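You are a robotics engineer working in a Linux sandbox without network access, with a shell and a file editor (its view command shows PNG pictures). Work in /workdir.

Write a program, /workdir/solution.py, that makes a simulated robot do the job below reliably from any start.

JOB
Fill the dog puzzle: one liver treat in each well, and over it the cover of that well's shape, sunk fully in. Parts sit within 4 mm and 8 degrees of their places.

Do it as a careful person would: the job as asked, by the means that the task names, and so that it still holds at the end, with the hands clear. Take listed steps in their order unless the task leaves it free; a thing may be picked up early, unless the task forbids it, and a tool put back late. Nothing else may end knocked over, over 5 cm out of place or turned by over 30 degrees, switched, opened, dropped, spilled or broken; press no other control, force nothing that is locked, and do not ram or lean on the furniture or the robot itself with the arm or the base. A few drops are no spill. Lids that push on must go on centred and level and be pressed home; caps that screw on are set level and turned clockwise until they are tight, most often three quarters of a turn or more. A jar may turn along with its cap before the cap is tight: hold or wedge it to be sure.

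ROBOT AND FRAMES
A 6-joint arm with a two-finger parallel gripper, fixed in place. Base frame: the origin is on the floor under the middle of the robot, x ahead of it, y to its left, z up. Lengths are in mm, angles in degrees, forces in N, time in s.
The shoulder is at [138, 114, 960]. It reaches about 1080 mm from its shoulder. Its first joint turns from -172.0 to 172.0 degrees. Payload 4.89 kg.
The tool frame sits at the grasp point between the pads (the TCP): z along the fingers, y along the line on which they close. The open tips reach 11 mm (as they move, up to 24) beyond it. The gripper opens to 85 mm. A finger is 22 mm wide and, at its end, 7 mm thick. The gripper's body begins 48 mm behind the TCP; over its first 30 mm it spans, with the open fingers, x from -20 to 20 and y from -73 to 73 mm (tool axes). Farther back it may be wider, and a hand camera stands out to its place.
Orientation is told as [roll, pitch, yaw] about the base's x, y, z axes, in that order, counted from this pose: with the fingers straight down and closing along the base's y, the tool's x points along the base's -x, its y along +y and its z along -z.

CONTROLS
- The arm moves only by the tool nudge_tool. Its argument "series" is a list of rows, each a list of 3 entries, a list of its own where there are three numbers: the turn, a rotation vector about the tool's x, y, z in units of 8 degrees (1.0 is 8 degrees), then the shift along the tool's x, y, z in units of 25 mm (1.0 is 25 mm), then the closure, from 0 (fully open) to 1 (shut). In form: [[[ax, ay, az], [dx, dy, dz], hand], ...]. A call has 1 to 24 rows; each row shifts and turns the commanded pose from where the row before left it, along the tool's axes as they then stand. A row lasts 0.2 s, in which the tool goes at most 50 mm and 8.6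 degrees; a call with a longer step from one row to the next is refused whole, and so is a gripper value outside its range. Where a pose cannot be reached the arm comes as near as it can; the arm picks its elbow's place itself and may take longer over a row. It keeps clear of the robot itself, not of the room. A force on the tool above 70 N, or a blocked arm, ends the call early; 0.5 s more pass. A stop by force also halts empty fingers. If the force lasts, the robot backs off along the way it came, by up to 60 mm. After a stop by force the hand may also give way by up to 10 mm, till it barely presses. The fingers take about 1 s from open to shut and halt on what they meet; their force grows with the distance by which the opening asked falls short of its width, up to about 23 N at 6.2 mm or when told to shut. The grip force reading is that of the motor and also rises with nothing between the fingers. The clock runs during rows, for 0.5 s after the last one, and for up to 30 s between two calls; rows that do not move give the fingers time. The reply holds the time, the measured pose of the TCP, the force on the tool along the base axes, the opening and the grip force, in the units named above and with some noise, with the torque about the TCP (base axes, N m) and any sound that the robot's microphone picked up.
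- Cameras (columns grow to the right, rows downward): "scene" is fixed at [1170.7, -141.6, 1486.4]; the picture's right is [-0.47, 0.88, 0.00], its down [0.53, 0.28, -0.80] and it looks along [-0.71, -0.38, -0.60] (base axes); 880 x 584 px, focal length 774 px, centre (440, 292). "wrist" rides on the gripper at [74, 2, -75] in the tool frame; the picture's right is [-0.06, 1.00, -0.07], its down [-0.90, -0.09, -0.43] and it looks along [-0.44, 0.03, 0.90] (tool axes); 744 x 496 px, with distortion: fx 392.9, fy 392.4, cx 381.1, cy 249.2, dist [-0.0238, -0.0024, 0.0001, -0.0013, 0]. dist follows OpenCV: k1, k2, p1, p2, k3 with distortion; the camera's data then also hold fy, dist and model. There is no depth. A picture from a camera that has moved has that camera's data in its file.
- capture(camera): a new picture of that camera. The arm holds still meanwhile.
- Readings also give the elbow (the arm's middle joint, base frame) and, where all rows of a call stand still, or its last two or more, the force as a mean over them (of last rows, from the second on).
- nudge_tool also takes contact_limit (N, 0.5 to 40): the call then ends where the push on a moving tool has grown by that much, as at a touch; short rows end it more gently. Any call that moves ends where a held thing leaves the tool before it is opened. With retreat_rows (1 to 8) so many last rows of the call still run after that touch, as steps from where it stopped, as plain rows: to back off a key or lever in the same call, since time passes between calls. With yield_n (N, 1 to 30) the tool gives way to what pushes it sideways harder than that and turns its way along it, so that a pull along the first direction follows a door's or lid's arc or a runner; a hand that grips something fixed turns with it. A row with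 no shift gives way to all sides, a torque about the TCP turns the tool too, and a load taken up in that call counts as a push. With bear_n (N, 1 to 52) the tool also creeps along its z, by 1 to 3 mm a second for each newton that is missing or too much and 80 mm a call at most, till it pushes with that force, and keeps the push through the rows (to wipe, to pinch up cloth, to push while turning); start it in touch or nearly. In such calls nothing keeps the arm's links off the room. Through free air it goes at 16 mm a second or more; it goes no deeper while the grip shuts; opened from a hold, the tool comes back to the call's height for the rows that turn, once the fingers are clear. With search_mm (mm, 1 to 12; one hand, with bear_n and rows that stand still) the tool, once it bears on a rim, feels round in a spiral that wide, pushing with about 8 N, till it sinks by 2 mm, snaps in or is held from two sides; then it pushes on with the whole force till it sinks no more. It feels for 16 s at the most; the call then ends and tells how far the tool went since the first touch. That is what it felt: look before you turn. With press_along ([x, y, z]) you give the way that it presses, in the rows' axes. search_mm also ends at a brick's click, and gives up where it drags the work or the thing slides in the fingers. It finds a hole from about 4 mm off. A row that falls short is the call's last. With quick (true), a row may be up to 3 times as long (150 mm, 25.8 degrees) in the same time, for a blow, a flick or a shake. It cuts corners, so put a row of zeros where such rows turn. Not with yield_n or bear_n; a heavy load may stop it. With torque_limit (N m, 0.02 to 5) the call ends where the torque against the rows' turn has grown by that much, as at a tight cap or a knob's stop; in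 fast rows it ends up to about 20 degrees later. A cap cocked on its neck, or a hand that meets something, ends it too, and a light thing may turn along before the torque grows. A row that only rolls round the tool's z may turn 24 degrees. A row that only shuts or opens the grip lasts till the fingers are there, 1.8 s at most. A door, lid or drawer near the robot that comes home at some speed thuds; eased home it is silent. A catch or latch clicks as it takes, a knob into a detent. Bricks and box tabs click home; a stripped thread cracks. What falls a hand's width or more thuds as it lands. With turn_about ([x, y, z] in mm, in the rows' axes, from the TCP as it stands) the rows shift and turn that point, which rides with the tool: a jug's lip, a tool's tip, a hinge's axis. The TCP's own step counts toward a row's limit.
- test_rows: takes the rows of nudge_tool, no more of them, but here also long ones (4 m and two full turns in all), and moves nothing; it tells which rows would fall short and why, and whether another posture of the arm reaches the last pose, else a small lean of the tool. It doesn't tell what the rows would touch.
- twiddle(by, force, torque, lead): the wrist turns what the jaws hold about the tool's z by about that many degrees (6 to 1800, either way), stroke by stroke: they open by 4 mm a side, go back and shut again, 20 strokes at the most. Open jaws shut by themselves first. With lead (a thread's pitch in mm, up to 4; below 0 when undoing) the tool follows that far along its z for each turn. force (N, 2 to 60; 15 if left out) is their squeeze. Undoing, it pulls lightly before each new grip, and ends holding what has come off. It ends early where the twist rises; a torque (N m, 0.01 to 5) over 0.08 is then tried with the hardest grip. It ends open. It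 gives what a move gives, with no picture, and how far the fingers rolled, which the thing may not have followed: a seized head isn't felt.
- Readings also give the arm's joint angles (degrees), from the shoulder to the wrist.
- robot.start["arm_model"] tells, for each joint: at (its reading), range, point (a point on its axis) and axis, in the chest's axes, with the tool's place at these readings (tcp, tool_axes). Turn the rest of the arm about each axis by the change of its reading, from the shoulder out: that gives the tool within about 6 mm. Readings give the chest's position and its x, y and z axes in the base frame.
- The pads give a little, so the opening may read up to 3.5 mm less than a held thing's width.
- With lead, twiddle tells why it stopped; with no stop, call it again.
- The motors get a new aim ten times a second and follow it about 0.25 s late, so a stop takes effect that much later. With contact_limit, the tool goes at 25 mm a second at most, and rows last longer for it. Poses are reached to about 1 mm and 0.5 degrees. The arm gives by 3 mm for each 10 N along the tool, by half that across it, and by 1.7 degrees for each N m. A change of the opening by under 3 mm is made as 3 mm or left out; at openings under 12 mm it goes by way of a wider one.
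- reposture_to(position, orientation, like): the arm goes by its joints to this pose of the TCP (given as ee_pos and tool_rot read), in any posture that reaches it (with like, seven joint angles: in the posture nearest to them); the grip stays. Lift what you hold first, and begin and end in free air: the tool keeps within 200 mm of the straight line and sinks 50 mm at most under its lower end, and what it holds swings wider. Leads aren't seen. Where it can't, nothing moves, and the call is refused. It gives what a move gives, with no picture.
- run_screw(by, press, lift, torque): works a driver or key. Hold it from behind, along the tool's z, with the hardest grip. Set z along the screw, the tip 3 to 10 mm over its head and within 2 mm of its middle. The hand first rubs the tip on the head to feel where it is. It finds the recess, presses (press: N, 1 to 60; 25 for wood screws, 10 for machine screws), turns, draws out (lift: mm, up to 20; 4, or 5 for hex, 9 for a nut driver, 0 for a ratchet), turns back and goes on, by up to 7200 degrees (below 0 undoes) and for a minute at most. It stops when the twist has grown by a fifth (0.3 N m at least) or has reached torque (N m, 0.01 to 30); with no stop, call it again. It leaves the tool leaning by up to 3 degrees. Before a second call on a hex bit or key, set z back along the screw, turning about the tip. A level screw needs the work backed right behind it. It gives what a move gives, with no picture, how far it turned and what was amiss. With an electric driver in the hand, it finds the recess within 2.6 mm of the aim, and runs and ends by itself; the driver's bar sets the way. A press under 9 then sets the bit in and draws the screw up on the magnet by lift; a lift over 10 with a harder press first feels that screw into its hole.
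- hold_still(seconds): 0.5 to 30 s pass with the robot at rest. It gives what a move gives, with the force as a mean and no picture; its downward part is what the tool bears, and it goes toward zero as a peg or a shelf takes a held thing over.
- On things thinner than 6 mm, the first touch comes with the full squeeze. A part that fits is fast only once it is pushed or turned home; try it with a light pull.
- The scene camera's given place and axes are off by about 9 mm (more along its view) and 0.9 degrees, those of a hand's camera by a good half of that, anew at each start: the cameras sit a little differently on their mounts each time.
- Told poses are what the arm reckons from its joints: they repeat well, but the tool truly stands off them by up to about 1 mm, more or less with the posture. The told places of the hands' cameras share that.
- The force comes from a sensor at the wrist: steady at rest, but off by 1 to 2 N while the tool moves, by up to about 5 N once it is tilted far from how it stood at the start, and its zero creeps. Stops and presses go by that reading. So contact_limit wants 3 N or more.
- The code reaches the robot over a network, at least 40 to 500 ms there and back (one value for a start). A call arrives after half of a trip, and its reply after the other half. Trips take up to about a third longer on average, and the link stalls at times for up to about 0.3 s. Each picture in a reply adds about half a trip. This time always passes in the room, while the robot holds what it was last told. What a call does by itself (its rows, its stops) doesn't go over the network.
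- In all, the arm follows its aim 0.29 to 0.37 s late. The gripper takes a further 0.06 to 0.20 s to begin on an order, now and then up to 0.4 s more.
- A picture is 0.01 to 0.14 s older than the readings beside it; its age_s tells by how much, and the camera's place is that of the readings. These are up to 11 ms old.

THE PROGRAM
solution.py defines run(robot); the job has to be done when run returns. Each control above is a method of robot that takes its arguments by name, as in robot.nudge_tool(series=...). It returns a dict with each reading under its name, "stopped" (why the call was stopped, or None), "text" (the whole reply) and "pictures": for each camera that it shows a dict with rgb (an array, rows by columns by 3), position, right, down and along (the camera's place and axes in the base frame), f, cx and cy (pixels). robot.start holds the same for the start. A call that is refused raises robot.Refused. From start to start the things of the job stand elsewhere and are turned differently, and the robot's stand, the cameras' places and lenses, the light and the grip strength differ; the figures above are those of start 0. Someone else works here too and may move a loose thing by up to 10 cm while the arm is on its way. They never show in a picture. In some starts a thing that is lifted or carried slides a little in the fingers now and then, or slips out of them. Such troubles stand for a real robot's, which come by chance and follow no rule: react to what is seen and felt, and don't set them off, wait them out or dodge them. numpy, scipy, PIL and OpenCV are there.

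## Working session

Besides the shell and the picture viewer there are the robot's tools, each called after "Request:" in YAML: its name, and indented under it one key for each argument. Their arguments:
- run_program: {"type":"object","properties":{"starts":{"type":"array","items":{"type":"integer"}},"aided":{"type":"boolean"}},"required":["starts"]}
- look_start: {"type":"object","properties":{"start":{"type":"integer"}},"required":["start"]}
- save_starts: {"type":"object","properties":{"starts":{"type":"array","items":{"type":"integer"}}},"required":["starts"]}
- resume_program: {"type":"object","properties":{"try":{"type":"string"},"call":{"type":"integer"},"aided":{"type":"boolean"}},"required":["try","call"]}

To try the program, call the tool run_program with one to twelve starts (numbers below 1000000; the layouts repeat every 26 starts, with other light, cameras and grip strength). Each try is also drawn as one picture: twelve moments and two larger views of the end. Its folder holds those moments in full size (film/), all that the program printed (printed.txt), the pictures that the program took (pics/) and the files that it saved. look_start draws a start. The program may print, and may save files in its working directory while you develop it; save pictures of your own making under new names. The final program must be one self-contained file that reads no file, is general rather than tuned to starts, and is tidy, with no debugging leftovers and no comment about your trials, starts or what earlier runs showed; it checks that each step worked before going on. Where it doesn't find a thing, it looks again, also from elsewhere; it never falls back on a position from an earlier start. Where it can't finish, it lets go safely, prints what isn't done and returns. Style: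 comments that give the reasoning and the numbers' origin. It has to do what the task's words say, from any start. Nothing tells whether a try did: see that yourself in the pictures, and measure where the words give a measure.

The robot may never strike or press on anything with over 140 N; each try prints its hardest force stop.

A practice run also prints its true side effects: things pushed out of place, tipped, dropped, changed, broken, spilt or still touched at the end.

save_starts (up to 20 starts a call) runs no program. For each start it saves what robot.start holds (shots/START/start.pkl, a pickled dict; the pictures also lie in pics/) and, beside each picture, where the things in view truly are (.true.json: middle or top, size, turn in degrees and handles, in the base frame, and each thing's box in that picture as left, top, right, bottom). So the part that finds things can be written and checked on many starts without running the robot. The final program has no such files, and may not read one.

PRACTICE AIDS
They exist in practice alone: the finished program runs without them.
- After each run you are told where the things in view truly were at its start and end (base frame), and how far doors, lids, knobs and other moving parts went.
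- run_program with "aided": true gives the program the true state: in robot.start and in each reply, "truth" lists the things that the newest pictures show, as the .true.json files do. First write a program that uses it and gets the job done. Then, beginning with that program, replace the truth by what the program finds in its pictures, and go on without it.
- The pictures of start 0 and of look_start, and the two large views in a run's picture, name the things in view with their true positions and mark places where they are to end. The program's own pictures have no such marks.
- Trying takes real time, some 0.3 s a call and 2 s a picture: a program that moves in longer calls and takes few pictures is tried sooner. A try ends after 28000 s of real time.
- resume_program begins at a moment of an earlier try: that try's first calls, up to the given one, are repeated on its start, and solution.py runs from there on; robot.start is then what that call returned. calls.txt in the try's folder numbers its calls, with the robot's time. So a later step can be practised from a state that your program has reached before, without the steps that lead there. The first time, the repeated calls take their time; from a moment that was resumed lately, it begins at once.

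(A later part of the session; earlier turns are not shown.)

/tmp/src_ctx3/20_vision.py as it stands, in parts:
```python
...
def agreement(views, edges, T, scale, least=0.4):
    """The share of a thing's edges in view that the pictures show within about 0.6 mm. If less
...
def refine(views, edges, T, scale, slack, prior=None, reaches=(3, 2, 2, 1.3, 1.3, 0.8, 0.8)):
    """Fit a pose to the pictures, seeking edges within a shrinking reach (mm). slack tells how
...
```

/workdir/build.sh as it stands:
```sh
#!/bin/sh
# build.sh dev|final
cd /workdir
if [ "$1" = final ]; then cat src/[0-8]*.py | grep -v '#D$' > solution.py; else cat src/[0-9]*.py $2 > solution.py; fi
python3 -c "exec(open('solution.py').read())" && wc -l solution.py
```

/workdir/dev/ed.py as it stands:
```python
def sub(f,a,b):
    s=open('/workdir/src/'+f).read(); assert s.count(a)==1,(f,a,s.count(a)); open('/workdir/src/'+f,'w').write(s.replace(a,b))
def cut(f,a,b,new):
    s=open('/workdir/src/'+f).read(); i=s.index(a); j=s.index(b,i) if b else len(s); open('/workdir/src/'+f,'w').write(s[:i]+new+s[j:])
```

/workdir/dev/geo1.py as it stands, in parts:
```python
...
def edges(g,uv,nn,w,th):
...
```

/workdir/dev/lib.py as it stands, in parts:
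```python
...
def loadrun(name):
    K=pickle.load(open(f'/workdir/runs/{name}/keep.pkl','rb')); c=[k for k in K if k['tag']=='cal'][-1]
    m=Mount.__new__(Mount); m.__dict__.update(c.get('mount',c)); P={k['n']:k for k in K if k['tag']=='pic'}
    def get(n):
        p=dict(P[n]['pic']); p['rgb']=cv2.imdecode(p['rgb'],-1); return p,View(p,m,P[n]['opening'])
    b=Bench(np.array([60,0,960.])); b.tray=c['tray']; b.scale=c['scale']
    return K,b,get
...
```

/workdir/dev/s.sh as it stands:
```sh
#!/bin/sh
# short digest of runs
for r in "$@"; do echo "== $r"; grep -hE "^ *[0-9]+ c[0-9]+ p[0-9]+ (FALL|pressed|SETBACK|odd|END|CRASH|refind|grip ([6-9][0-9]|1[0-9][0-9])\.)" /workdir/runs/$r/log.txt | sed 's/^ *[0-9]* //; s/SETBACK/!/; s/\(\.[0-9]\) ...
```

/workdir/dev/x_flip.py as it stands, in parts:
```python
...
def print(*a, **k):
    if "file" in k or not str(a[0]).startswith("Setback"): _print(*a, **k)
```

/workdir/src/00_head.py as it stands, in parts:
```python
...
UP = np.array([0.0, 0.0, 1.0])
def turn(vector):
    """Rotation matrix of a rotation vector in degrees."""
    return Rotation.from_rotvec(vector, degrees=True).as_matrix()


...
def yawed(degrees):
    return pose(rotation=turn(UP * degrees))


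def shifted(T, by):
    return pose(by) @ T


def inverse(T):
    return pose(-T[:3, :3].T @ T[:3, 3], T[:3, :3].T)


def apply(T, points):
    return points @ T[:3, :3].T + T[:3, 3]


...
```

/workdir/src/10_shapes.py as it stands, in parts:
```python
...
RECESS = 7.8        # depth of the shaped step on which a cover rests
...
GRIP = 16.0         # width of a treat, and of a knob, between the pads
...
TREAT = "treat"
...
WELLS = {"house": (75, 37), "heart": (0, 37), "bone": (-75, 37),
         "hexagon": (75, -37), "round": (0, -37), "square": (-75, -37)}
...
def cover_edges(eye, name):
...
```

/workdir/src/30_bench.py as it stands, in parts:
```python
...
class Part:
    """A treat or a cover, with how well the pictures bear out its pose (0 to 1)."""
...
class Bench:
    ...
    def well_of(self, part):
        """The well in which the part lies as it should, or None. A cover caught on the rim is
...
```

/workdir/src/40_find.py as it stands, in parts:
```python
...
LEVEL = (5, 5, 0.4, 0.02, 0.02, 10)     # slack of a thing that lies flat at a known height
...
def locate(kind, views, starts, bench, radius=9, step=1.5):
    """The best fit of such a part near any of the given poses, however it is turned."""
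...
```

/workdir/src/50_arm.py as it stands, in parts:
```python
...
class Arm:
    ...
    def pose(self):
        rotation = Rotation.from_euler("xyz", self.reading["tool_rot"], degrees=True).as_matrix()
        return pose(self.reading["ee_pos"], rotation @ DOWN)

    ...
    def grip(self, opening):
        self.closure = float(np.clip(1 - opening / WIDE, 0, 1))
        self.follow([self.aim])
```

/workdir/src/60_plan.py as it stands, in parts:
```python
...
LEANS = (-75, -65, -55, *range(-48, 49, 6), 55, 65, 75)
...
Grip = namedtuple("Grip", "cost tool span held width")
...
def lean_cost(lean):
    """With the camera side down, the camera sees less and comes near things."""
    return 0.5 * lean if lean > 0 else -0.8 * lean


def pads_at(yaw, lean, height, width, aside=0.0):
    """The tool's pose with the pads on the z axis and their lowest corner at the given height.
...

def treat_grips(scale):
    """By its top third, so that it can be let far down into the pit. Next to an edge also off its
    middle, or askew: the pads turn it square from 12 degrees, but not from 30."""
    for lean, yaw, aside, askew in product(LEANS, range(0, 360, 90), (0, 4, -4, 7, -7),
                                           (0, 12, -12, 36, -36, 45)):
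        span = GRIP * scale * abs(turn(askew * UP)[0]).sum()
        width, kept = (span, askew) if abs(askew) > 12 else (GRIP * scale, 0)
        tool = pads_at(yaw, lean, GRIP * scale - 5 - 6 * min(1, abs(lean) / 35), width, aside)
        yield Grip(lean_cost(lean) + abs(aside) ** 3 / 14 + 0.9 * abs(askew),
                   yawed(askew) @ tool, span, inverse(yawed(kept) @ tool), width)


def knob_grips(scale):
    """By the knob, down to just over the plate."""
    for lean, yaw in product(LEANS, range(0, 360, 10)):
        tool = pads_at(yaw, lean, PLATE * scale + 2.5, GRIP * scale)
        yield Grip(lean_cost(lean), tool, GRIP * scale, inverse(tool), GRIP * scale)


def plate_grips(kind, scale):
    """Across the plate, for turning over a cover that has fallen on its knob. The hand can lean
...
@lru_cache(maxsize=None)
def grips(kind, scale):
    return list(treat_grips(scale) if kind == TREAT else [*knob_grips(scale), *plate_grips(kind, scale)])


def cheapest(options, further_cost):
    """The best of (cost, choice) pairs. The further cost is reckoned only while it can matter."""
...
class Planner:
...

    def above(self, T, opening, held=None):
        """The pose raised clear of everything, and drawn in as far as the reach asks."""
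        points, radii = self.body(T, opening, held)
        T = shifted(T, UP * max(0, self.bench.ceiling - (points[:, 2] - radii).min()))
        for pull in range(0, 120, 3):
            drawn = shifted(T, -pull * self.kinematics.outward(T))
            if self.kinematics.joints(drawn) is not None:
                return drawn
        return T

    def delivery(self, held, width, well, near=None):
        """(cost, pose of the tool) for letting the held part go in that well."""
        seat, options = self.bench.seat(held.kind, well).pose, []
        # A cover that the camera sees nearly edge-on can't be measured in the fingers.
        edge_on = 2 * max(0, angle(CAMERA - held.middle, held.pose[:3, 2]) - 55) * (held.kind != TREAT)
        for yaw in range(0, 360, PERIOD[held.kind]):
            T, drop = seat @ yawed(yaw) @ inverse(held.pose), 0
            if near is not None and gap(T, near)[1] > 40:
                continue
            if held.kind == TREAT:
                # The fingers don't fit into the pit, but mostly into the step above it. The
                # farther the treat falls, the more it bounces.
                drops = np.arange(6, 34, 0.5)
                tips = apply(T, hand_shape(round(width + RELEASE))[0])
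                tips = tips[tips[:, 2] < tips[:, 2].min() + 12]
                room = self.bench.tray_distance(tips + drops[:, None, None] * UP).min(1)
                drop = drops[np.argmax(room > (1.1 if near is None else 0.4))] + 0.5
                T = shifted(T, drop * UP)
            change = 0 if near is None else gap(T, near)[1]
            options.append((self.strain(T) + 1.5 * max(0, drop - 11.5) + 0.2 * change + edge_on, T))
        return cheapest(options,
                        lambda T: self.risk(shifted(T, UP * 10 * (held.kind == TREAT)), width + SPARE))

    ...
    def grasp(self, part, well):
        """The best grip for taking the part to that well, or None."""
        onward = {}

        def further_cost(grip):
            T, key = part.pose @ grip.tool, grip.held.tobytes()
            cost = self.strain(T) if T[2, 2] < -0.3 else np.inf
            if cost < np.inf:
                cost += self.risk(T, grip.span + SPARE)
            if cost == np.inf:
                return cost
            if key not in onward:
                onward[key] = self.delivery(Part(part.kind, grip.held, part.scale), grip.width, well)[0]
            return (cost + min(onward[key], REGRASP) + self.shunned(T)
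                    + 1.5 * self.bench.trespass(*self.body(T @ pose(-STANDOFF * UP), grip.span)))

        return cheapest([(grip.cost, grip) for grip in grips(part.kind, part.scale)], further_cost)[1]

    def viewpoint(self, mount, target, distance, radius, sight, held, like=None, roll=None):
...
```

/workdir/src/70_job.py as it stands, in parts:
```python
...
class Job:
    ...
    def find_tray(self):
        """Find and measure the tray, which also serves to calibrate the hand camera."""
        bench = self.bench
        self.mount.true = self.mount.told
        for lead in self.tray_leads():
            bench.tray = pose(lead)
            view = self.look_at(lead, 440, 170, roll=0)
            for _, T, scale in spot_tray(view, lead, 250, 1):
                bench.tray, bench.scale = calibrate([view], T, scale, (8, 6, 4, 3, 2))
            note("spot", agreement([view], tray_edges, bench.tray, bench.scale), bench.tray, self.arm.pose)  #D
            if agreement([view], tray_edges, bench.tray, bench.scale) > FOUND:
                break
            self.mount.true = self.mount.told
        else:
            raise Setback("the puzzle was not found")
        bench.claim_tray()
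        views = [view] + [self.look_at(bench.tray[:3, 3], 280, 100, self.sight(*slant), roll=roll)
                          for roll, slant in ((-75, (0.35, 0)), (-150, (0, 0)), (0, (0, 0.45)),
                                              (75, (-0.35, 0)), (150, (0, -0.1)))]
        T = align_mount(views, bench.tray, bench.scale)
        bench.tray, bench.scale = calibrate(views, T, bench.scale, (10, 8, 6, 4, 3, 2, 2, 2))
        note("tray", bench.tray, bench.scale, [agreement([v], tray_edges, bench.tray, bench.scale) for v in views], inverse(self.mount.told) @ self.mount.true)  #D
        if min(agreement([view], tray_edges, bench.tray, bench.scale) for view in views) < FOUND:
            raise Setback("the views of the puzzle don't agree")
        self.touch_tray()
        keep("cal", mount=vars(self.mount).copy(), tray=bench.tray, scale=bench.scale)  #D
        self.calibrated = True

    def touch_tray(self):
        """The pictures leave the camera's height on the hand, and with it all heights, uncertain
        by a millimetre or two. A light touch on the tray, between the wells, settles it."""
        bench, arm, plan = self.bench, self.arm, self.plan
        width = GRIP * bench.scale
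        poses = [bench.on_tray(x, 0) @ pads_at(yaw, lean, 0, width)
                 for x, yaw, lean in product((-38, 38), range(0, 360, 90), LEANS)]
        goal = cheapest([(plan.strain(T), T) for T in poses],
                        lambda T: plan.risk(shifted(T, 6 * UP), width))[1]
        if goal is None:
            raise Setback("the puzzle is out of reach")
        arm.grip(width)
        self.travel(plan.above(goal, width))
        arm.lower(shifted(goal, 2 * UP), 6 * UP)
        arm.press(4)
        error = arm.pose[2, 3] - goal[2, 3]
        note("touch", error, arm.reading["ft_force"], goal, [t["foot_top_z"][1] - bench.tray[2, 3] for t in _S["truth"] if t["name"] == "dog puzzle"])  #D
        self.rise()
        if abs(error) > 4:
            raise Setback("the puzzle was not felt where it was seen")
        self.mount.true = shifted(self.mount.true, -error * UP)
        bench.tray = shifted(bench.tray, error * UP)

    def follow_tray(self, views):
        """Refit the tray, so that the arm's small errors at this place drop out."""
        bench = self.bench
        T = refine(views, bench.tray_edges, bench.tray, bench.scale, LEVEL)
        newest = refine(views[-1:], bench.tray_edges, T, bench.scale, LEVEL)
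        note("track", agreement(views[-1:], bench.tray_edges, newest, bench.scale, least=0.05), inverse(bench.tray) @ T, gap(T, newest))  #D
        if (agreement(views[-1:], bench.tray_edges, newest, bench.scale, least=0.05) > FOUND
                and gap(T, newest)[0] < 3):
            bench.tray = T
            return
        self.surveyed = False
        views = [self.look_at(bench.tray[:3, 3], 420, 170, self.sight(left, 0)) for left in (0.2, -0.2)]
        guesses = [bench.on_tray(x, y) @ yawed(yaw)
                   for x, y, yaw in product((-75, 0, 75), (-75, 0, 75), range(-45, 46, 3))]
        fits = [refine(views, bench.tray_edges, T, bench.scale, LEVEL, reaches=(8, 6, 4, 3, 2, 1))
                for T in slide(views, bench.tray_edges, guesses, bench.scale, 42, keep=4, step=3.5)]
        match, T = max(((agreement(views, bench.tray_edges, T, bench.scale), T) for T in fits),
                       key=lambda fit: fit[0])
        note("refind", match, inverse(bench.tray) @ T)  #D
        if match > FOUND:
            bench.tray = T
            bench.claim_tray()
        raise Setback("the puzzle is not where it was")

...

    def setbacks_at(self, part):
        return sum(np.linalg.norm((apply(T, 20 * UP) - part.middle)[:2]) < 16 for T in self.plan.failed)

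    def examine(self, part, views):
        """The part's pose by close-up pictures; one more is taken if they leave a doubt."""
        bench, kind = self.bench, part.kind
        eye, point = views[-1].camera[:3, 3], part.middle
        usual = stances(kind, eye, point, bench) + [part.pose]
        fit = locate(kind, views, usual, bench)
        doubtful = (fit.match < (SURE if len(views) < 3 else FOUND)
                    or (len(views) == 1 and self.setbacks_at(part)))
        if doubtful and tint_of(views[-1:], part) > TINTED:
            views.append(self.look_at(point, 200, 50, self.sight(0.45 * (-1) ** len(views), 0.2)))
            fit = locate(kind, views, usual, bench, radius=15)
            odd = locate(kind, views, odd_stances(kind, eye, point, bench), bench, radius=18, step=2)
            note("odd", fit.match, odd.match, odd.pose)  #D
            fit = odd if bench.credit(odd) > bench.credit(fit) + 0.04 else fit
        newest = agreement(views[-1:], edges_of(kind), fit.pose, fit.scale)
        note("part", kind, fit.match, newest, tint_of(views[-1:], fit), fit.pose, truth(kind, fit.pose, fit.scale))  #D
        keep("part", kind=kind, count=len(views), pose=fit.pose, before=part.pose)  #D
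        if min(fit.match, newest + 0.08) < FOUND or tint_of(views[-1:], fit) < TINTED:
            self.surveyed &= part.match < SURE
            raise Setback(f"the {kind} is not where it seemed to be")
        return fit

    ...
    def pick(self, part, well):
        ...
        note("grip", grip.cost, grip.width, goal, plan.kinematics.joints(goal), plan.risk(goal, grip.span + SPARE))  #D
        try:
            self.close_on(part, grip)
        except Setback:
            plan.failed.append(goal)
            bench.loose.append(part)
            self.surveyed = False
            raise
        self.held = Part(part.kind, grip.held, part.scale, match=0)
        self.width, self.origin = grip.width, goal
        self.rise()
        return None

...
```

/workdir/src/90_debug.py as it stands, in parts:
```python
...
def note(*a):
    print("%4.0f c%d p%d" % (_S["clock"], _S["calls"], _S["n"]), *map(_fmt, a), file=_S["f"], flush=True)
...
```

```bash
cd /workdir && grep -hE " (touch|track|STOP|CRASH|SETBACK) " runs/023*/log.txt | sed 's/^ *[0-9]* c[0-9]* p[0-9]* //; s/\(\.[0-9]\)0\([] ]\)/\1\2/g' | cut -c1-120
```

```text
touch 0.49 [-0.4 1.5 3.7] <442.6 -792.8 830.3 y-3.7 t0.0> [1.58]
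track 0.88 <0.5 -0.2 -0.0 y-0.0 t0.0> [0.0 0.0]
touch 0.02 [-1.0 1.6 5.1] <361.3 -787.2 830.8 y-3.7 t0.0> [1.1]
track 0.88 <-0.1 0.1 -0.3 y0.0 t0.0> [0.01 0.01]
touch 0.28 [-1.0 0.9 3.2] <361.4 -787.3 830.5 y-3.7 t0.0> [1.35]
touch -0.1 [-0.6 1.0 5.5] <502.1 -688.7 836.9 y-7.2 t0.0> [-0.97]
track 0.84 <-0.3 0.1 0.0 y-0.0 t0.0> [0.0 0.0]
touch 0.27 [-0.2 0.4 3.9] <502.4 -688.9 836.8 y-7.2 t0.0> [-0.89]
track 0.85 <0.2 -0.2 -0.1 y0.0 t0.0> [0.01 0.0]
touch -0.22 [-0.1 -0.4 3.2] <502.2 -688.7 837.0 y-7.1 t0.0> [-1.09]
```

```bash
cd /workdir && python3 - <<'E'
exec(open('dev/ed.py').read())
cut('70_job.py','    def touch_tray(self):','    def follow_tray','')
sub('70_job.py','        self.touch_tray()\n','')
cut('60_plan.py','def treat_grips(scale):','def knob_grips','''def treat_grips(scale, deep):
    """By its top 3 mm, so that it can be let far down into the pit; deeper if that has failed.
    Next to an edge also off its middle, or askew: the pads turn it square from 12 degrees, but
    from more they hold it by its edges."""
    for lean, yaw, aside, askew in product(LEANS, range(0, 360, 90), (0, 4, -4, 7, -7),
                                           (0, 12, -12, 36, -36, 45)):
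        span = GRIP * scale * abs(turn(askew * UP)[0]).sum()
        width, kept = (span, askew) if abs(askew) > 12 else (GRIP * scale, 0)
        depth = (6 if deep or askew or aside else 3) + 4 * min(1, abs(lean) / 30)
        tool = pads_at(yaw, lean, GRIP * scale - depth, width, aside)
        yield Grip(lean_cost(lean) + abs(aside) ** 3 / 14 + 0.9 * abs(askew),
                   yawed(askew) @ tool, span, inverse(yawed(kept) @ tool), width)


''')
sub('60_plan.py','''def grips(kind, scale):
    return list(treat_grips(scale) if kind == TREAT else [*knob_grips(scale), *plate_grips(kind, scale)])
''','''def grips(kind, scale, deep):
    if kind == TREAT:
        return list(treat_grips(scale, deep))
    return [*knob_grips(scale), *plate_grips(kind, scale)]
''')
sub('60_plan.py','''        return cheapest([(grip.cost, grip) for grip in grips(part.kind, part.scale)], further_cost)[1]
''','''        options = grips(part.kind, part.scale, deep=self.failures_at(part) > 0)
        return cheapest([(grip.cost, grip) for grip in options], further_cost)[1]
''')
sub('60_plan.py','''    def above(self, T, opening''','''    def failures_at(self, part):
        return sum(np.linalg.norm((apply(T, 20 * UP) - part.middle)[:2]) < 16 for T in self.failed)

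    def above(self, T, opening''')
cut('70_job.py','    def setbacks_at(self, part):','    def examine','')
s=open('src/70_job.py').read().replace('self.setbacks_at(','self.plan.failures_at('); open('src/70_job.py','w').write(s)
sub('60_plan.py','1.5 * max(0, drop - 11.5)','1.5 * max(0, drop - 9)')
sub('70_job.py','''        self.held = Part(part.kind, grip.held, part.scale, match=0)
''','''        short = apply(inverse(arm.pose), goal[:3, 3]) * [1, 0, 1]       # along the pads
        self.held = Part(part.kind, shifted(grip.held, short), part.scale, match=0)
''')
E
./build.sh dev; grep -B16 "SETBACK" runs/020_start36/log.txt | grep -E " (grip|deliver|park) " | cut -c1-110;  grep -E " (sink|pressed|held 0.[3-7]|check) " runs/020_start36/log.txt | sed 's/^ *[0-9]* c[0-9]* //; s/\(\.[0-9]\)0\([] ]\)/\1\2/g' | head -28 | cut -c1-120
```

```text
1820 solution.py
 346 c189 p66 grip 14.40 15.25 <821.6 -457.4 804.3 y172.9 t18.0> [-42.42 58.29 58.21 131.51 79.94 -33.97] 0.00
 355 c192 p66 deliver heart 124.64 <587.5 -550.7 826.7 y-112.1 t18.0>
 355 c192 p66 SETBACK the well can't be reached with this grip 14.90
 514 c278 p95 grip 32.50 15.25 <859.7 -560.4 796.6 y-33.8 t43.2> [-44.81 68.51 53.98 165.14 82.34 171.92] 123.
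 523 c281 p95 deliver square inf None
 523 c281 p95 SETBACK the well can't be reached with this grip 15.20
p59 sink <0.1 -0.2 6.4 y0.0 t0.1> [-0.4 0.6 0.3]
p59 pressed {} <-0.7 -0.9 4.1 y0.0 t0.1> [-0.7 4.1 5.5]
p61 sink <0.7 0.6 7.1 y-0.0 t0.0> [0.0 0.9 1.1]
p61 pressed {} <0.6 0.8 7.1 y0.1 t0.3> [-0.9 1.0 5.3]
p61 pressed {'search_mm': 3} <1.4 0.1 0.0 y0.3 t0.4> [-0.1 -0.1 2.5]
p62 check house 1 0.62 <0.3 -0.3 5.5 y0.1 t1.1> TRUE [-1.0 1.1 0.0] dy-2 t0
p64 check house 2 0.5 <-0.1 -0.2 0.4 y-1.1 t0.9> TRUE [-0.8 1.3 0.1] dy-2 t0
p70 sink <-0.3 0.5 6.3 y-0.2 t0.2> [-0.4 0.7 0.7]
p70 pressed {} <-0.5 0.2 5.8 y-0.1 t0.1> [-0.6 2.2 6.3]
p72 sink <-0.2 -0.3 4.9 y0.1 t0.2> [-0.9 0.7 0.5]
p72 pressed {} <-0.6 -0.2 -0.8 y0.1 t0.2> [1.0 2.0 5.1]
p73 check heart 1 0.56 <4.3 2.0 7.6 y-0.1 t0.9> TRUE [-0.6 0.3 0.2] dy0 t0
p75 check heart 2 0.54 <0.1 0.7 0.9 y0.4 t0.8> TRUE [-0.6 0.2 -0.1] dy0 t0
p79 sink <-0.4 -0.3 -0.3 y-0.0 t0.2> [-0.5 -0.6 0.9]
p80 check bone 1 0.56 <-0.5 -0.0 -1.1 y-0.4 t0.7> TRUE [-0.6 1.1 0.1] dy-1 t0
p84 sink <0.3 0.1 0.6 y179.7 t0.2> [-0.4 -0.1 1.1]
p85 check hexagon 1 0.57 <3.8 -1.1 5.5 y0.1 t1.1> TRUE [-1.0 0.7 0.1] dy-1 t0
p87 check hexagon 2 0.53 <0.5 0.5 0.5 y-0.4 t0.6> TRUE [-1.0 0.7 0.1] dy-1 t0
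p91 sink <-0.4 -0.3 -0.2 y-164.7 t0.1> [-0.4 -0.1 1.1]
p92 check round 1 0.63 <-0.2 -0.3 -0.8 y1.3 t0.4> TRUE [-0.6 0.5 0.1] dy0 t0
p99 sink <0.2 0.2 0.6 y-179.9 t0.1> [-0.2 -0.6 0.6]
p100 check square 1 0.58 <1.4 1.6 -3.0 y0.8 t3.6> TRUE [0.6 0.6 0.3] dy-1 t0
p102 check square 2 0.6 <-0.2 -0.1 0.0 y-0.2 t0.4> TRUE [0.0 0.5 0.1] dy-1 t0
p104 check bone 2 0.48 <0.2 0.2 0.1 y-0.6 t0.3> TRUE [-1.3 0.8 0.0] dy-1 t0
p104 check heart 2 0.51 <0.4 0.6 0.7 y0.5 t1.3> TRUE [-0.9 0.4 0.0] dy0 t0
p104 check hexagon 2 0.49 <0.7 0.3 0.1 y-0.2 t0.2> TRUE [-1.0 1.1 0.1] dy-1 t0
p104 check house 2 0.42 <0.0 0.2 -0.0 y-0.0 t0.7> TRUE [-1.3 1.8 -0.0] dy-2 t0
p106 check house 2 0.5 <-0.0 -0.2 0.2 y-1.4 t0.6> TRUE [-1.0 1.4 -0.0] dy-2 t0
```

```bash
cd /workdir && cat > dev/t_check.py <<'E'
exec(open('/workdir/dev/lib.py').read())
def upper(eye,name):
    p,t=cover_edges(eye,name); k=p[:,2]>RECESS; return p[k],t[k]
for r in sys.argv[1:]:
    K,b,get=loadrun(r); L=[l.split() for l in open(f'/workdir/runs/{r}/log.txt')]
    n=int([l for l in L if l[3:6]==['check','bone','2']][-1][2][1:]); b.tray=[k for k in K if k['tag']=='after'][-1]['tray']; b.covered=set(WELLS); b.board=[k for k in K if k['tag']=='survey'][-1]['board']
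    for ns in ((n-1,n),(3,6)):
        V=[get(i)[1] for i in ns]
        if ns[0]==3: b.tray=[k for k in K if k['tag']=='cal'][-1]['tray']
        b.tray=refine(V,b.tray_edges,b.tray,b.scale,LEVEL); o=[]
        for w in WELLS:
            seat=b.seat(w,w).pose; f=locate(w,V,[seat,shifted(seat,RECESS*UP)],b,radius=6)
            o.append('%.2f/%.2f%s'%(f.match,agreement(V,lambda e:upper(e,w),f.pose,f.scale),'*' if b.well_of(f) else ' '))
        print(r[-2:],*o,end=' || ')
    print()
E
python3 dev/t_check.py 020_start36 020_start28 020_start30 020_start33 020_start34 020_start35 019_start26 019_start27 019_start31 019_start37 019_start38
```

```text
36 0.42/0.46* 0.51/0.48* 0.48/0.55* 0.49/0.51* 0.55/0.57* 0.58/0.62* || 36 0.40/0.46  0.47/0.43  0.39/0.40* 0.37/0.39  0.43/0.42  0.36/0.34  || 
28 0.46/0.54* 0.54/0.55* 0.58/0.68* 0.68/0.70* 0.63/0.67* 0.66/0.69* || 28 0.38/0.44* 0.46/0.43  0.30/0.32* 0.37/0.39  0.44/0.40  0.34/0.32  || 
30 0.48/0.56* 0.46/0.54* 0.66/0.75* 0.57/0.61* 0.68/0.73* 0.63/0.67* || 30 0.34/0.28  0.31/0.33  0.33/0.39  0.38/0.34  0.48/0.47  0.50/0.56  || 
33 0.52/0.60* 0.47/0.49* 0.62/0.69* 0.65/0.67* 0.61/0.66* 0.59/0.63* || 33 0.46/0.39  0.49/0.42  0.35/0.39* 0.39/0.39  0.47/0.41  0.40/0.34  || 
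34 0.58/0.65* 0.52/0.52* 0.65/0.71* 0.65/0.67* 0.66/0.73* 0.56/0.61* || 34 0.43/0.52  0.39/0.42  0.30/0.36* 0.43/0.50  0.42/0.43  0.39/0.45  || 
35 0.48/0.57* 0.53/0.53* 0.63/0.75* 0.65/0.66* 0.69/0.74* 0.71/0.78* || 35 0.44/0.37  0.45/0.44  0.33/0.40  0.35/0.35  0.43/0.43  0.44/0.48* || 
26 0.63/0.74* 0.58/0.63* 0.63/0.73* 0.57/0.66* 0.73/0.78* 0.65/0.70* || 26 0.38/0.27  0.44/0.39  0.29/0.32* 0.41/0.43  0.37/0.39  0.41/0.47* || 
27 0.48/0.41  0.49/0.52* 0.64/0.76* 0.56/0.64* 0.69/0.73* 0.62/0.66* || 27 0.38/0.45* 0.49/0.46  0.32/0.35* 0.41/0.42  0.48/0.46  0.46/0.53* || 
31 0.49/0.41  0.47/0.50* 0.66/0.74* 0.59/0.60* 0.66/0.72* 0.61/0.67* || 31 0.40/0.35  0.41/0.42  0.35/0.39* 0.45/0.43  0.50/0.46  0.47/0.43  || 
37 0.51/0.58* 0.52/0.52* 0.60/0.70* 0.63/0.64* 0.68/0.74* 0.61/0.66* || 37 0.38/0.45* 0.37/0.35  0.31/0.36* 0.36/0.35* 0.46/0.44  0.41/0.45  || 
38 0.46/0.40  0.48/0.48* 0.55/0.68* 0.62/0.63* 0.59/0.61* 0.58/0.61* || 38 0.41/0.35  0.44/0.41  0.30/0.34* 0.33/0.36  0.42/0.40  0.39/0.45  || 
```

Request:
run_program:
  starts: [55,58,61,62,57,56]
  aided: true

```text
start 55: the program ran to its end; ended at 602 s after 296 calls; force stops 0; side effects: none; picture: runs/024_start55/film.png
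truly, at the start (base frame, mm): dog puzzle middle [594.0, -575.0, 788.0], turned -160.0 degrees; liver treat middle [796.0, -467.0, 779.0], turned 153.0 degrees; liver treat middle [525.0, -416.0, 767.0], turned 71.0 degrees; liver treat middle [484.0, -485.0, 779.0], turned -164.0 degrees; liver treat middle [560.0, -462.0, 779.0], turned -111.0 degrees; liver treat middle [613.0, -397.0, 767.0], turned 129.0 degrees; liver treat middle [418.0, -434.0, 767.0], turned -6.0 degrees; bone cover middle [288.0, -494.0, 782.0], turned -99.0 degrees; heart cover middle [715.0, -331.0, 774.0], turned -88.0 degrees; house cover middle [381.0, -669.0, 786.0], turned -112.0 degrees; square cover middle [384.0, -561.0, 786.0], turned -55.0 degrees; round cover middle [824.0, -604.0, 786.0], turned 122.0 degrees; hexagon cover middle [758.0, -425.0, 786.0], turned -79.0 degrees
truly, at the end (base frame, mm): dog puzzle middle [594.0, -575.0, 788.0], turned -160.0 degrees; bone cover middle [678.0, -584.0, 812.0], turned 19.0 degrees; heart cover middle [606.0, -608.0, 812.0], turned -161.0 degrees; house cover middle [538.0, -638.0, 812.0], turned -161.0 degrees; square cover middle [652.0, -516.0, 812.0], turned -70.0 degrees; round cover middle [582.0, -540.0, 812.0], turned 117.0 degrees; hexagon cover middle [512.0, -565.0, 812.0], turned -101.0 degrees
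truly, parts that move: wire bail turns from 0 (shut) to 115 (open) degrees: 0 at the start, 0 to 0 on the way, 0 at the end
Setback: the fingers missed the treat.
Setback: the fingers missed the treat.
Done: each well holds a treat and is closed by its cover.

start 58: the program ran to its end; ended at 552 s after 276 calls; force stops 0; side effects: none; picture: runs/024_start58/film.png
truly, at the start (base frame, mm): dog puzzle middle [537.0, -650.0, 785.0], turned -162.0 degrees; liver treat middle [651.0, -484.0, 775.0], turned 61.0 degrees; liver treat middle [347.0, -662.0, 775.0], turned 177.0 degrees; liver treat middle [527.0, -469.0, 763.0], turned -122.0 degrees; liver treat middle [543.0, -533.0, 775.0], turned -149.0 degrees; liver treat middle [392.0, -493.0, 763.0], turned -179.0 degrees; liver treat middle [542.0, -492.0, 775.0], turned 126.0 degrees; bone cover middle [300.0, -490.0, 776.0], turned 175.0 degrees; heart cover middle [787.0, -574.0, 783.0], turned 146.0 degrees; house cover middle [323.0, -715.0, 783.0], turned 34.0 degrees; square cover middle [815.0, -657.0, 779.0], turned 133.0 degrees; round cover middle [280.0, -655.0, 777.0], turned 161.0 degrees; hexagon cover middle [738.0, -444.0, 779.0], turned 81.0 degrees; orange half middle [160.0, -684.0, 780.0], turned -57.0 degrees
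truly, at the end (base frame, mm): dog puzzle middle [537.0, -650.0, 785.0], turned -162.0 degrees; bone cover middle [626.0, -663.0, 810.0], turned -162.0 degrees; heart cover middle [549.0, -685.0, 810.0], turned -163.0 degrees; house cover middle [474.0, -715.0, 810.0], turned -162.0 degrees; square cover middle [601.0, -586.0, 810.0], turned 108.0 degrees; round cover middle [525.0, -611.0, 810.0], turned -124.0 degrees; hexagon cover middle [447.0, -636.0, 810.0], turned 17.0 degrees; orange half middle [160.0, -684.0, 780.0], turned -57.0 degrees
Setback: the well can't be reached with this grip.
Setback: the round is not where it seemed to be.
Done: each well holds a treat and is closed by its cover.

start 61: the program ran to its end; ended at 520 s after 280 calls; force stops 0; side effects: none; picture: runs/024_start61/film.png
truly, at the start (base frame, mm): dog puzzle middle [602.0, -616.0, 796.0], turned 174.0 degrees; liver treat middle [811.0, -537.0, 788.0], turned -180.0 degrees; liver treat middle [852.0, -639.0, 788.0], turned 71.0 degrees; liver treat middle [344.0, -582.0, 776.0], turned -46.0 degrees; liver treat middle [339.0, -629.0, 776.0], turned 120.0 degrees; liver treat middle [386.0, -637.0, 788.0], turned 169.0 degrees; liver treat middle [516.0, -467.0, 788.0], turned -142.0 degrees; bone cover middle [425.0, -417.0, 782.0], turned 154.0 degrees; heart cover middle [893.0, -527.0, 782.0], turned -53.0 degrees; house cover middle [418.0, -698.0, 795.0], turned -125.0 degrees; square cover middle [441.0, -572.0, 795.0], turned -141.0 degrees; round cover middle [844.0, -705.0, 795.0], turned 141.0 degrees; hexagon cover middle [732.0, -422.0, 782.0], turned -151.0 degrees; treat board middle [618.0, -589.0, 774.0], turned -179.0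 degrees
truly, at the end (base frame, mm): dog puzzle middle [602.0, -616.0, 796.0], turned 174.0 degrees; bone cover middle [669.0, -658.0, 818.0], turned 175.0 degrees; heart cover middle [598.0, -649.0, 818.0], turned 174.0 degrees; house cover middle [528.0, -647.0, 818.0], turned 174.0 degrees; square cover middle [676.0, -588.0, 818.0], turned -95.0 degrees; round cover middle [606.0, -581.0, 818.0], turned 135.0 degrees; hexagon cover middle [536.0, -574.0, 818.0], turned 174.0 degrees; treat board middle [618.0, -589.0, 774.0], turned -179.0 degrees
truly, parts that move: wire bail turns from 0 (shut) to 115 (open) degrees: 0 at the start, 0 to 0 on the way, 0 at the end
Setback: the house is not where it seemed to be.
Done: each well holds a treat and is closed by its cover.

start 62: the program ran to its end; ended at 540 s after 271 calls; force stops 0; side effects: none; picture: runs/024_start62/film.png
truly, at the start (base frame, mm): dog puzzle middle [589.0, -512.0, 779.0], turned 177.0 degrees; liver treat middle [847.0, -333.0, 759.0], turned 133.0 degrees; liver treat middle [630.0, -380.0, 771.0], turned 180.0 degrees; liver treat middle [611.0, -408.0, 771.0], turned 79.0 degrees; liver treat middle [558.0, -387.0, 771.0], turned -2.0 degrees; liver treat middle [508.0, -357.0, 759.0], turned 169.0 degrees; liver treat middle [477.0, -406.0, 771.0], turned -106.0 degrees; bone cover middle [383.0, -445.0, 777.0], turned 170.0 degrees; heart cover middle [826.0, -457.0, 777.0], turned 103.0 degrees; house cover middle [416.0, -606.0, 777.0], turned -176.0 degrees; square cover middle [866.0, -564.0, 772.0], turned 146.0 degrees; round cover middle [431.0, -511.0, 777.0], turned -98.0 degrees; hexagon cover middle [710.0, -313.0, 772.0],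 turned 91.0 degrees
truly, at the end (base frame, mm): dog puzzle middle [589.0, -512.0, 779.0], turned 177.0 degrees; bone cover middle [659.0, -551.0, 801.0], turned 177.0 degrees; heart cover middle [587.0, -545.0, 801.0], turned 177.0 degrees; house cover middle [517.0, -548.0, 801.0], turned 178.0 degrees; square cover middle [662.0, -480.0, 801.0], turned 177.0 degrees; round cover middle [591.0, -477.0, 801.0], turned -86.0 degrees; hexagon cover middle [519.0, -474.0, 801.0], turned 57.0 degrees
truly, parts that move: wire bail turns from 0 (shut) to 115 (open) degrees: 0 at the start, 0 to 0 on the way, 0 at the end
Setback: the fingers missed the treat.
Done: each well holds a treat and is closed by its cover.

start 57: the program ran to its end; ended at 591 s after 272 calls; force stops 0; side effects: none; picture: runs/024_start57/film.png
truly, at the start (base frame, mm): dog puzzle middle [328.0, -823.0, 786.0], turned 167.0 degrees; liver treat middle [462.0, -691.0, 766.0], turned 101.0 degrees; liver treat middle [346.0, -671.0, 766.0], turned 7.0 degrees; liver treat middle [387.0, -722.0, 778.0], turned -111.0 degrees; liver treat middle [235.0, -686.0, 778.0], turned 134.0 degrees; liver treat middle [206.0, -741.0, 778.0], turned -138.0 degrees; liver treat middle [256.0, -635.0, 766.0], turned -59.0 degrees; bone cover middle [137.0, -661.0, 785.0], turned -21.0 degrees; heart cover middle [88.0, -750.0, 785.0], turned -102.0 degrees; house cover middle [76.0, -898.0, 780.0], turned -53.0 degrees; square cover middle [527.0, -940.0, 785.0], turned -28.0 degrees; round cover middle [566.0, -786.0, 785.0], turned 71.0 degrees; hexagon cover middle [594.0, -697.0, 772.0], turned 91.0 degrees
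truly, at the end (base frame, mm): dog puzzle middle [328.0, -823.0, 786.0], turned 167.0 degrees; bone cover middle [389.0, -874.0, 808.0], turned -13.0 degrees; heart cover middle [321.0, -855.0, 808.0], turned 166.0 degrees; house cover middle [251.0, -843.0, 808.0], turned 167.0 degrees; square cover middle [405.0, -806.0, 808.0], turned -13.0 degrees; round cover middle [336.0, -788.0, 808.0], turned 60.0 degrees; hexagon cover middle [268.0, -773.0, 808.0], turned 46.0 degrees
Setback: the well can't be reached with this grip.
Done: each well holds a treat and is closed by its cover.

start 56: the program ran to its end; ended at 527 s after 246 calls; force stops 0; side effects: none; picture: runs/024_start56/film.png
truly, at the start (base frame, mm): dog puzzle middle [401.0, -790.0, 790.0], turned 176.0 degrees; liver treat middle [628.0, -794.0, 781.0], turned -54.0 degrees; liver treat middle [480.0, -626.0, 781.0], turned -10.0 degrees; liver treat middle [461.0, -674.0, 781.0], turned 89.0 degrees; liver treat middle [324.0, -609.0, 781.0], turned -65.0 degrees; liver treat middle [269.0, -573.0, 769.0], turned 169.0 degrees; liver treat middle [416.0, -623.0, 781.0], turned -15.0 degrees; bone cover middle [207.0, -585.0, 788.0], turned 18.0 degrees; heart cover middle [212.0, -702.0, 788.0], turned 35.0 degrees; house cover middle [167.0, -795.0, 788.0], turned 165.0 degrees; square cover middle [625.0, -733.0, 788.0], turned -86.0 degrees; round cover middle [620.0, -866.0, 788.0], turned -149.0 degrees; hexagon cover middle [608.0, -586.0, 776.0], turned 26.0 degrees; orange half middle [33.0, -743.0, 788.0], turned -141.0 degrees; orange half middle [-10.0, -689.0, 788.0], turned -141.0 degrees; fruit plate middle [-4.0, -729.0, 771.0], turned -141.0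 degrees
truly, at the end (base frame, mm): dog puzzle middle [401.0, -790.0, 790.0], turned 176.0 degrees; bone cover middle [479.0, -835.0, 815.0], turned -4.0 degrees; heart cover middle [399.0, -827.0, 815.0], turned 176.0 degrees; house cover middle [319.0, -829.0, 815.0], turned 176.0 degrees; square cover middle [484.0, -755.0, 815.0], turned -94.0 degrees; round cover middle [404.0, -751.0, 815.0], turned -160.0 degrees; hexagon cover middle [325.0, -745.0, 815.0], turned -4.0 degrees; orange half middle [33.0, -743.0, 788.0], turned -141.0 degrees; orange half middle [-10.0, -689.0, 788.0], turned -141.0 degrees; fruit plate middle [-4.0, -729.0, 771.0], turned -141.0 degrees; treat board middle [398.0, -745.0, 766.0], turned 171.0 degrees; orange half middle [-35.0, -754.0, 788.0], turned -141.0 degrees
truly, parts that move: wire bail turns from 0 (shut) to 115 (open) degrees: 0 at the start, 0 to 0 on the way, 0 at the end
Done: each well holds a treat and is closed by its cover.
```

```bash
cd /workdir && for r in runs/024_*; do dev/s.sh $(basename $r) | grep -E "^(==|drops|sinks)" | xargs; done
```

```text
== 024_start55 drops 8.9:dy-11,t0 10.0:dy-1,t0 8.7:dy-0,t0 9.7:dy-1,t0 11.0:dy1,t0 12.3:dy-2,t20 sinks 0.0 -0.1 0.1 0.4 0.2 0.3
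== 024_start56 drops 8.0:dy-2,t0 10.6:dy3,t0 9.1:dy-0,t0 8.2:dy-5,t0 10.6:dy-0,t0 8.1:dy-2,t0 sinks 6.2 -0.7 0.0 -0.1 -0.5 0.3
== 024_start57 drops 8.6:dy12,t0 9.1:dy1,t0 8.8:dy1,t0 10.5:dy-2,t0 11.0:dy1,t0 11.2:dy2,t0 sinks -1.6 0.0 1.1 -0.2 -1.5 -1.1
== 024_start58 drops 8.2:dy0,t0 10.9:dy0,t0 8.5:dy0,t0 7.6:dy-3,t0 8.0:dy-1,t0 10.0:dy-1,t0 sinks -0.2 -0.2 0.2 -0.4 -0.2 0.1
== 024_start61 drops 12.1:dy-1,t0 13.4:dy-1,t0 7.6:dy-1,t0 8.6:dy2,t0 8.0:dy-2,t0 8.3:dy2,t0 sinks -0.4 1.1 -0.0 -0.6 -0.2 -0.4
== 024_start62 drops 8.6:dy0,t0 10.9:dy7,t0 7.4:dy-10,t0 8.2:dy0,t0 7.8:dy-1,t0 10.5:dy-2,t0 sinks -0.3 0.8 -0.6 -1.1 -0.5 -0.3
```

```bash
cd /workdir; f() { sed 's/^ *[0-9]* c[0-9]* //; s/SETBACK/!/; s/\(\.[0-9]\)0\([] ]\)/\1\2/g; s/; the commanded pose is now the measured one//' | cut -c1-120; }; grep -h -B7 "missed the treat" runs/024*/log.txt | f; grep -h -A9 "missed the treat" runs/024*/log.txt | grep -E " (part|grip|shut) " | f; grep -E " pit square" runs/024_start55/log.txt | f; grep -hE " pit square" runs/020_start33/log.txt | f;  grep -hE " pit heart" runs/019_start36/log.txt | f
```

```text
p14 part treat 0.84 0.84 0.97 <484.0 -485.1 772.5 y14.5 t0.0> TRUE [0.0 0.1 -1.5] dy2 t0
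p15 part treat 0.85 0.87 0.95 <483.9 -484.9 772.6 y15.3 t0.0> TRUE [0.1 -0.1 -1.7] dy1 t0
p15 grip 0.0 16.07 <483.9 -484.9 809.6 y15.3 t0.0> [-60.85 33.96 97.77 131.73 90.0 103.84] 0.00
p15 at [0.45 -0.51 -1.01] [-0.12 0.07 0.09]
p15 shut 2.73 0.0 [-0.4 -1.5 -0.4]
p15 shut -2.17 0.2 [-0.5 -0.6 1.7]
p15 shut -6.07 1.3 [-0.5 -0.1 4.0]
p15 ! the fingers missed the treat 24.00
--
p46 part treat 0.84 0.84 0.8 <613.4 -396.8 760.3 y38.5 t0.0> TRUE [-0.4 -0.2 -1.4] dy0 t0
p47 part treat 0.79 0.78 0.76 <613.2 -396.9 760.3 y39.7 t0.0> TRUE [-0.2 -0.1 -1.3] dy-1 t0
p47 grip 0.0 16.07 <613.2 -396.9 797.3 y129.7 t0.0> [-47.01 38.9 91.01 129.91 90.0 3.32] 18.90
p47 at [-0.05 -0.28 0.01] [0.22 0.05 -0.17]
p47 shut 1.93 0.1 [0.5 -1.0 -0.3]
p47 shut -1.67 0.2 [0.9 -1.2 2.1]
p47 shut -6.07 0.0 [0.4 -0.5 3.5]
p47 ! the fingers missed the treat 24.00
--
p45 part treat 0.83 0.84 0.55 <508.0 -356.8 751.3 y78.8 t0.0> TRUE [-0.0 -0.2 0.1] dy0 t0
p45 grip 0.0 15.26 <508.0 -356.8 787.5 y78.8 t0.0> [-52.05 29.12 111.22 140.34 90.0 49.19] 0.00
p45 at [-0.33 -0.0 0.29] [0.04 0.2 0.03]
p45 shut 1.84 0.1 [-0.5 0.0 0.9]
p45 STOP stopped in row 1: the held thing left the tool [507.7 -357.0 789.6] 12.80
p45 shut -2.46 0.0 [-0.4 -0.1 1.6]
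p45 shut -5.36 0.0 [0.1 0.3 2.8]
p45 ! the fingers missed the treat 23.20
p22 part treat 0.88 0.88 0.97 <795.6 -467.9 772.7 y62.4 t0.0> TRUE [0.4 0.9 -1.8] dy1 t0
p23 part treat 0.84 0.84 0.98 <796.0 -467.7 772.3 y63.2 t0.0> TRUE [-0.0 0.7 -1.3] dy-0 t0
p23 grip 9.6 16.07 <795.4 -469.0 809.4 y-116.8 t12.0> [-44.57 65.25 37.31 98.85 78.58 -108.15] 9.59
p23 shut 1.93 0.2 [1.1 -1.7 -0.2]
p23 shut -0.47 4.1 [1.3 -1.6 0.0]
p55 part treat 0.85 0.88 0.97 <484.1 -486.1 772.2 y15.1 t0.0> TRUE [-0.1 0.1 -1.2] dy-0 t0
p56 part treat 0.84 0.82 0.97 <484.1 -486.2 772.1 y15.2 t0.0> TRUE [-0.1 0.2 -1.2] dy-0 t0
p56 grip 0.0 16.07 <484.1 -486.2 806.1 y-164.8 t0.0> [-60.89 34.39 97.67 132.06 90.0 -76.09] 0.00
p56 shut 2.33 0.1 [-0.6 -0.5 0.8]
p56 shut -0.47 6.1 [-0.7 -0.5 0.9]
p53 part treat 0.86 0.87 0.55 <507.9 -357.2 750.9 y79.0 t0.0> TRUE [0.1 0.2 0.5] dy-0 t0
p54 part treat 0.83 0.8 0.58 <507.8 -357.0 751.3 y78.5 t0.0> TRUE [0.2 0.0 0.1] dy1 t0
p54 grip 0.0 15.26 <507.8 -357.0 784.5 y-101.5 t0.0> [-52.08 29.45 111.3 140.75 90.0 -130.56] 0.00
p54 shut 2.44 0.1 [-0.6 -0.1 0.9]
p54 shut -0.46 6.0 [-0.6 0.2 0.9]
p64 pit square 0.27 TRUE [25.5 -69.3 -0.5] dy-0 t0
p67 pit square 1.87 TRUE [0.5 -0.3 3.4] dy-2 t20
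p95 pit square 2.18 TRUE [-1.8 -0.5 -0.4] dy-0 t0
p56 pit square 0.38 TRUE [-72.0 -7.7 0.8] dy0 t0
p59 pit square 1.78 TRUE [-1.0 -1.0 14.0] dy-5 t143
p87 pit square 1.73 TRUE [1.5 1.4 1.3] dy-9 t180
p15 pit heart 0.3 TRUE [22.6 140.3 -4.1] dy-9 t0
p28 pit heart 0.22 TRUE [-71.6 3.6 -0.1] dy-4 t0
p31 pit heart 2.16 TRUE [0.5 1.6 2.8] dy0 t19
p67 pit heart 2.09 TRUE [-1.6 2.7 0.3] dy-1 t0
p69 pit heart 2.06 TRUE [-1.7 2.7 0.0] dy-1 t0
```

```bash
cd /workdir && python3 - <<'E'
exec(open('dev/ed.py').read())
sub('60_plan.py','''    """By its top 3 mm, so that it can be let far down into the pit; deeper if that has failed.
    Next to an edge also off its middle, or askew: the pads turn it square from 12 degrees, but
    from more they hold it by its edges."""''','''    """Just below its rounded top edges, so that it can be let far down into the pit; deeper if
    that has failed. Where room is short also off its middle, or askew: the pads turn it square
    from 12 degrees, and from 36 on they hold it by two edges."""''')
sub('60_plan.py','else 3) + 4 * min','else 3.5) + 4 * min')
E
cat > dev/x_moved.py <<'E'

# practice only: make the program believe the tray is elsewhere, and hide the scene camera's leads
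_hover, _n, _leads = Job.hover, Counter(), Job.tray_leads
def _h(self, well):
    _n["h"] += 1
    if _n["h"] in (3, 12):
        self.bench.tray = self.bench.tray @ pose((70, -60, 0) if _n["h"] == 3 else (-75, 3, 0)) @ yawed(25 if _n["h"] == 3 else 1); note("SHOVED")
    return _hover(self, well)
Job.hover = _h
Job.tray_leads = lambda self: _leads(self)[2:][::-1]
E
./build.sh dev dev/x_moved.py
```

```text
1830 solution.py
```

Request:
run_program:
  starts: [53,63]
  aided: true

```text
start 53: the program ran to its end; ended at 635 s after 325 calls; force stops 0; side effects: none; picture: runs/025_start53/film.png
truly, at the start (base frame, mm): dog puzzle middle [665.0, -589.0, 789.0], turned -171.0 degrees; liver treat middle [836.0, -469.0, 781.0], turned 139.0 degrees; liver treat middle [578.0, -430.0, 769.0], turned -175.0 degrees; liver treat middle [647.0, -480.0, 781.0], turned -179.0 degrees; liver treat middle [403.0, -643.0, 781.0], turned 124.0 degrees; liver treat middle [554.0, -456.0, 781.0], turned 16.0 degrees; liver treat middle [697.0, -422.0, 769.0], turned -9.0 degrees; bone cover middle [401.0, -418.0, 776.0], turned -44.0 degrees; heart cover middle [922.0, -429.0, 776.0], turned 110.0 degrees; house cover middle [462.0, -738.0, 782.0], turned -179.0 degrees; square cover middle [432.0, -556.0, 788.0], turned 116.0 degrees; round cover middle [878.0, -682.0, 788.0], turned -88.0 degrees; hexagon cover middle [763.0, -393.0, 776.0], turned -56.0 degrees
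truly, at the end (base frame, mm): dog puzzle middle [665.0, -590.0, 789.0], turned -171.0 degrees; bone cover middle [745.0, -615.0, 813.0], turned 9.0 degrees; heart cover middle [671.0, -625.0, 813.0], turned -172.0 degrees; house cover middle [597.0, -642.0, 813.0], turned -171.0 degrees; square cover middle [733.0, -541.0, 813.0], turned 98.0 degrees; round cover middle [660.0, -553.0, 813.0], turned -90.0 degrees; hexagon cover middle [585.0, -565.0, 813.0], turned -51.0 degrees
truly, parts that move: citrus press lever turns from -6 (shut) to 100 (open) degrees: 100 at the start, 100 to 100 on the way, 100 at the end; wire bail turns from 0 (shut) to 115 (open) degrees: 0 at the start, 0 to 0 on the way, 0 at the end
Setback: the puzzle is not where it was.
Setback: the puzzle is not where it was.
Done: each well holds a treat and is closed by its cover.

start 63: the program ran to its end; ended at 1481 s after 759 calls; force stops 0; side effects: none; picture: runs/025_start63/film.png
truly, at the start (base frame, mm): dog puzzle middle [447.0, -610.0, 790.0], turned 163.0 degrees; liver treat middle [561.0, -485.0, 782.0], turned -170.0 degrees; liver treat middle [721.0, -689.0, 770.0], turned 132.0 degrees; liver treat middle [185.0, -594.0, 770.0], turned -103.0 degrees; liver treat middle [467.0, -502.0, 782.0], turned -134.0 degrees; liver treat middle [324.0, -468.0, 782.0], turned -41.0 degrees; liver treat middle [506.0, -450.0, 770.0], turned 63.0 degrees; bone cover middle [241.0, -425.0, 776.0], turned 7.0 degrees; heart cover middle [639.0, -433.0, 776.0], turned 101.0 degrees; house cover middle [347.0, -764.0, 776.0], turned -153.0 degrees; square cover middle [649.0, -659.0, 788.0], turned -100.0 degrees; round cover middle [244.0, -564.0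, 788.0], turned 22.0 degrees; hexagon cover middle [663.0, -585.0, 788.0], turned 66.0 degrees; cup of rice middle [-117.0, -640.0, 788.0], turned -81.0 degrees; orange half middle [6.0, -632.0, 790.0], turned -92.0 degrees; orange half middle [75.0, -634.0, 790.0], turned -91.0 degrees
truly, at the end (base frame, mm): dog puzzle middle [447.0, -610.0, 790.0], turned 163.0 degrees; bone cover middle [502.0, -664.0, 812.0], turned -17.0 degrees; heart cover middle [437.0, -642.0, 812.0], turned 162.0 degrees; house cover middle [369.0, -625.0, 812.0], turned 162.0 degrees; square cover middle [523.0, -598.0, 812.0], turned -107.0 degrees; round cover middle [457.0, -578.0, 812.0], turned 102.0 degrees; hexagon cover middle [390.0, -557.0, 812.0], turned 44.0 degrees; cup of rice middle [-117.0, -640.0, 788.0], turned -81.0 degrees; orange half middle [6.0, -632.0, 790.0], turned -92.0 degrees; orange half middle [75.0, -634.0, 790.0], turned -91.0 degrees; fruit plate middle [40.0, -653.0, 773.0], turned -92.0 degrees; orange half middle [39.0, -693.0, 790.0], turned -92.0 degrees; walnut middle [-246.0, -643.0, 785.0], turned 159.0 degrees; walnut middle [-240.0, -684.0, 785.0], turned 39.0 degrees; nut bowl middle [-255.0, -666.0, 783.0], turned -51.0 degrees; walnut middle [-278.0, -669.0, 785.0], turned -81.0 degrees
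truly, parts that move: citrus press lever turns from -6 (shut) to 100 (open) degrees: 100 at the start, 100 to 100 on the way, 100 at the end; wire bail turns from 0 (shut) to 115 (open) degrees: 0 at the start, 0 to 0 on the way, 0 at the end
Setback: the puzzle is not where it was.
Setback: the treat is not where it seemed to be.
Setback: the treat is not where it seemed to be.
Setback: the treat is not where it seemed to be.
Setback: the treat is not where it seemed to be.
Setback: the treat is not where it seemed to be.
Setback: the treat is not where it seemed to be.
Setback: the treat is not where it seemed to be.
Setback: the treat is not where it seemed to be.
Setback: the treat has slid in the fingers.
Setback: the treat could not be got at.
Setback: the treat is not where it seemed to be.
Setback: the treat already lies in a well.
Setback: no treat was found.
Setback: the treat is not where it seemed to be.
Setback: the treat is not where it seemed to be.
Setback: the treat already lies in a well.
Setback: the puzzle is not where it was.
Setback: the treat is not where it seemed to be.
Setback: the house cover is not sunk in.
Setback: the house already lies in a well.
Done: each well holds a treat and is closed by its cover.
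```

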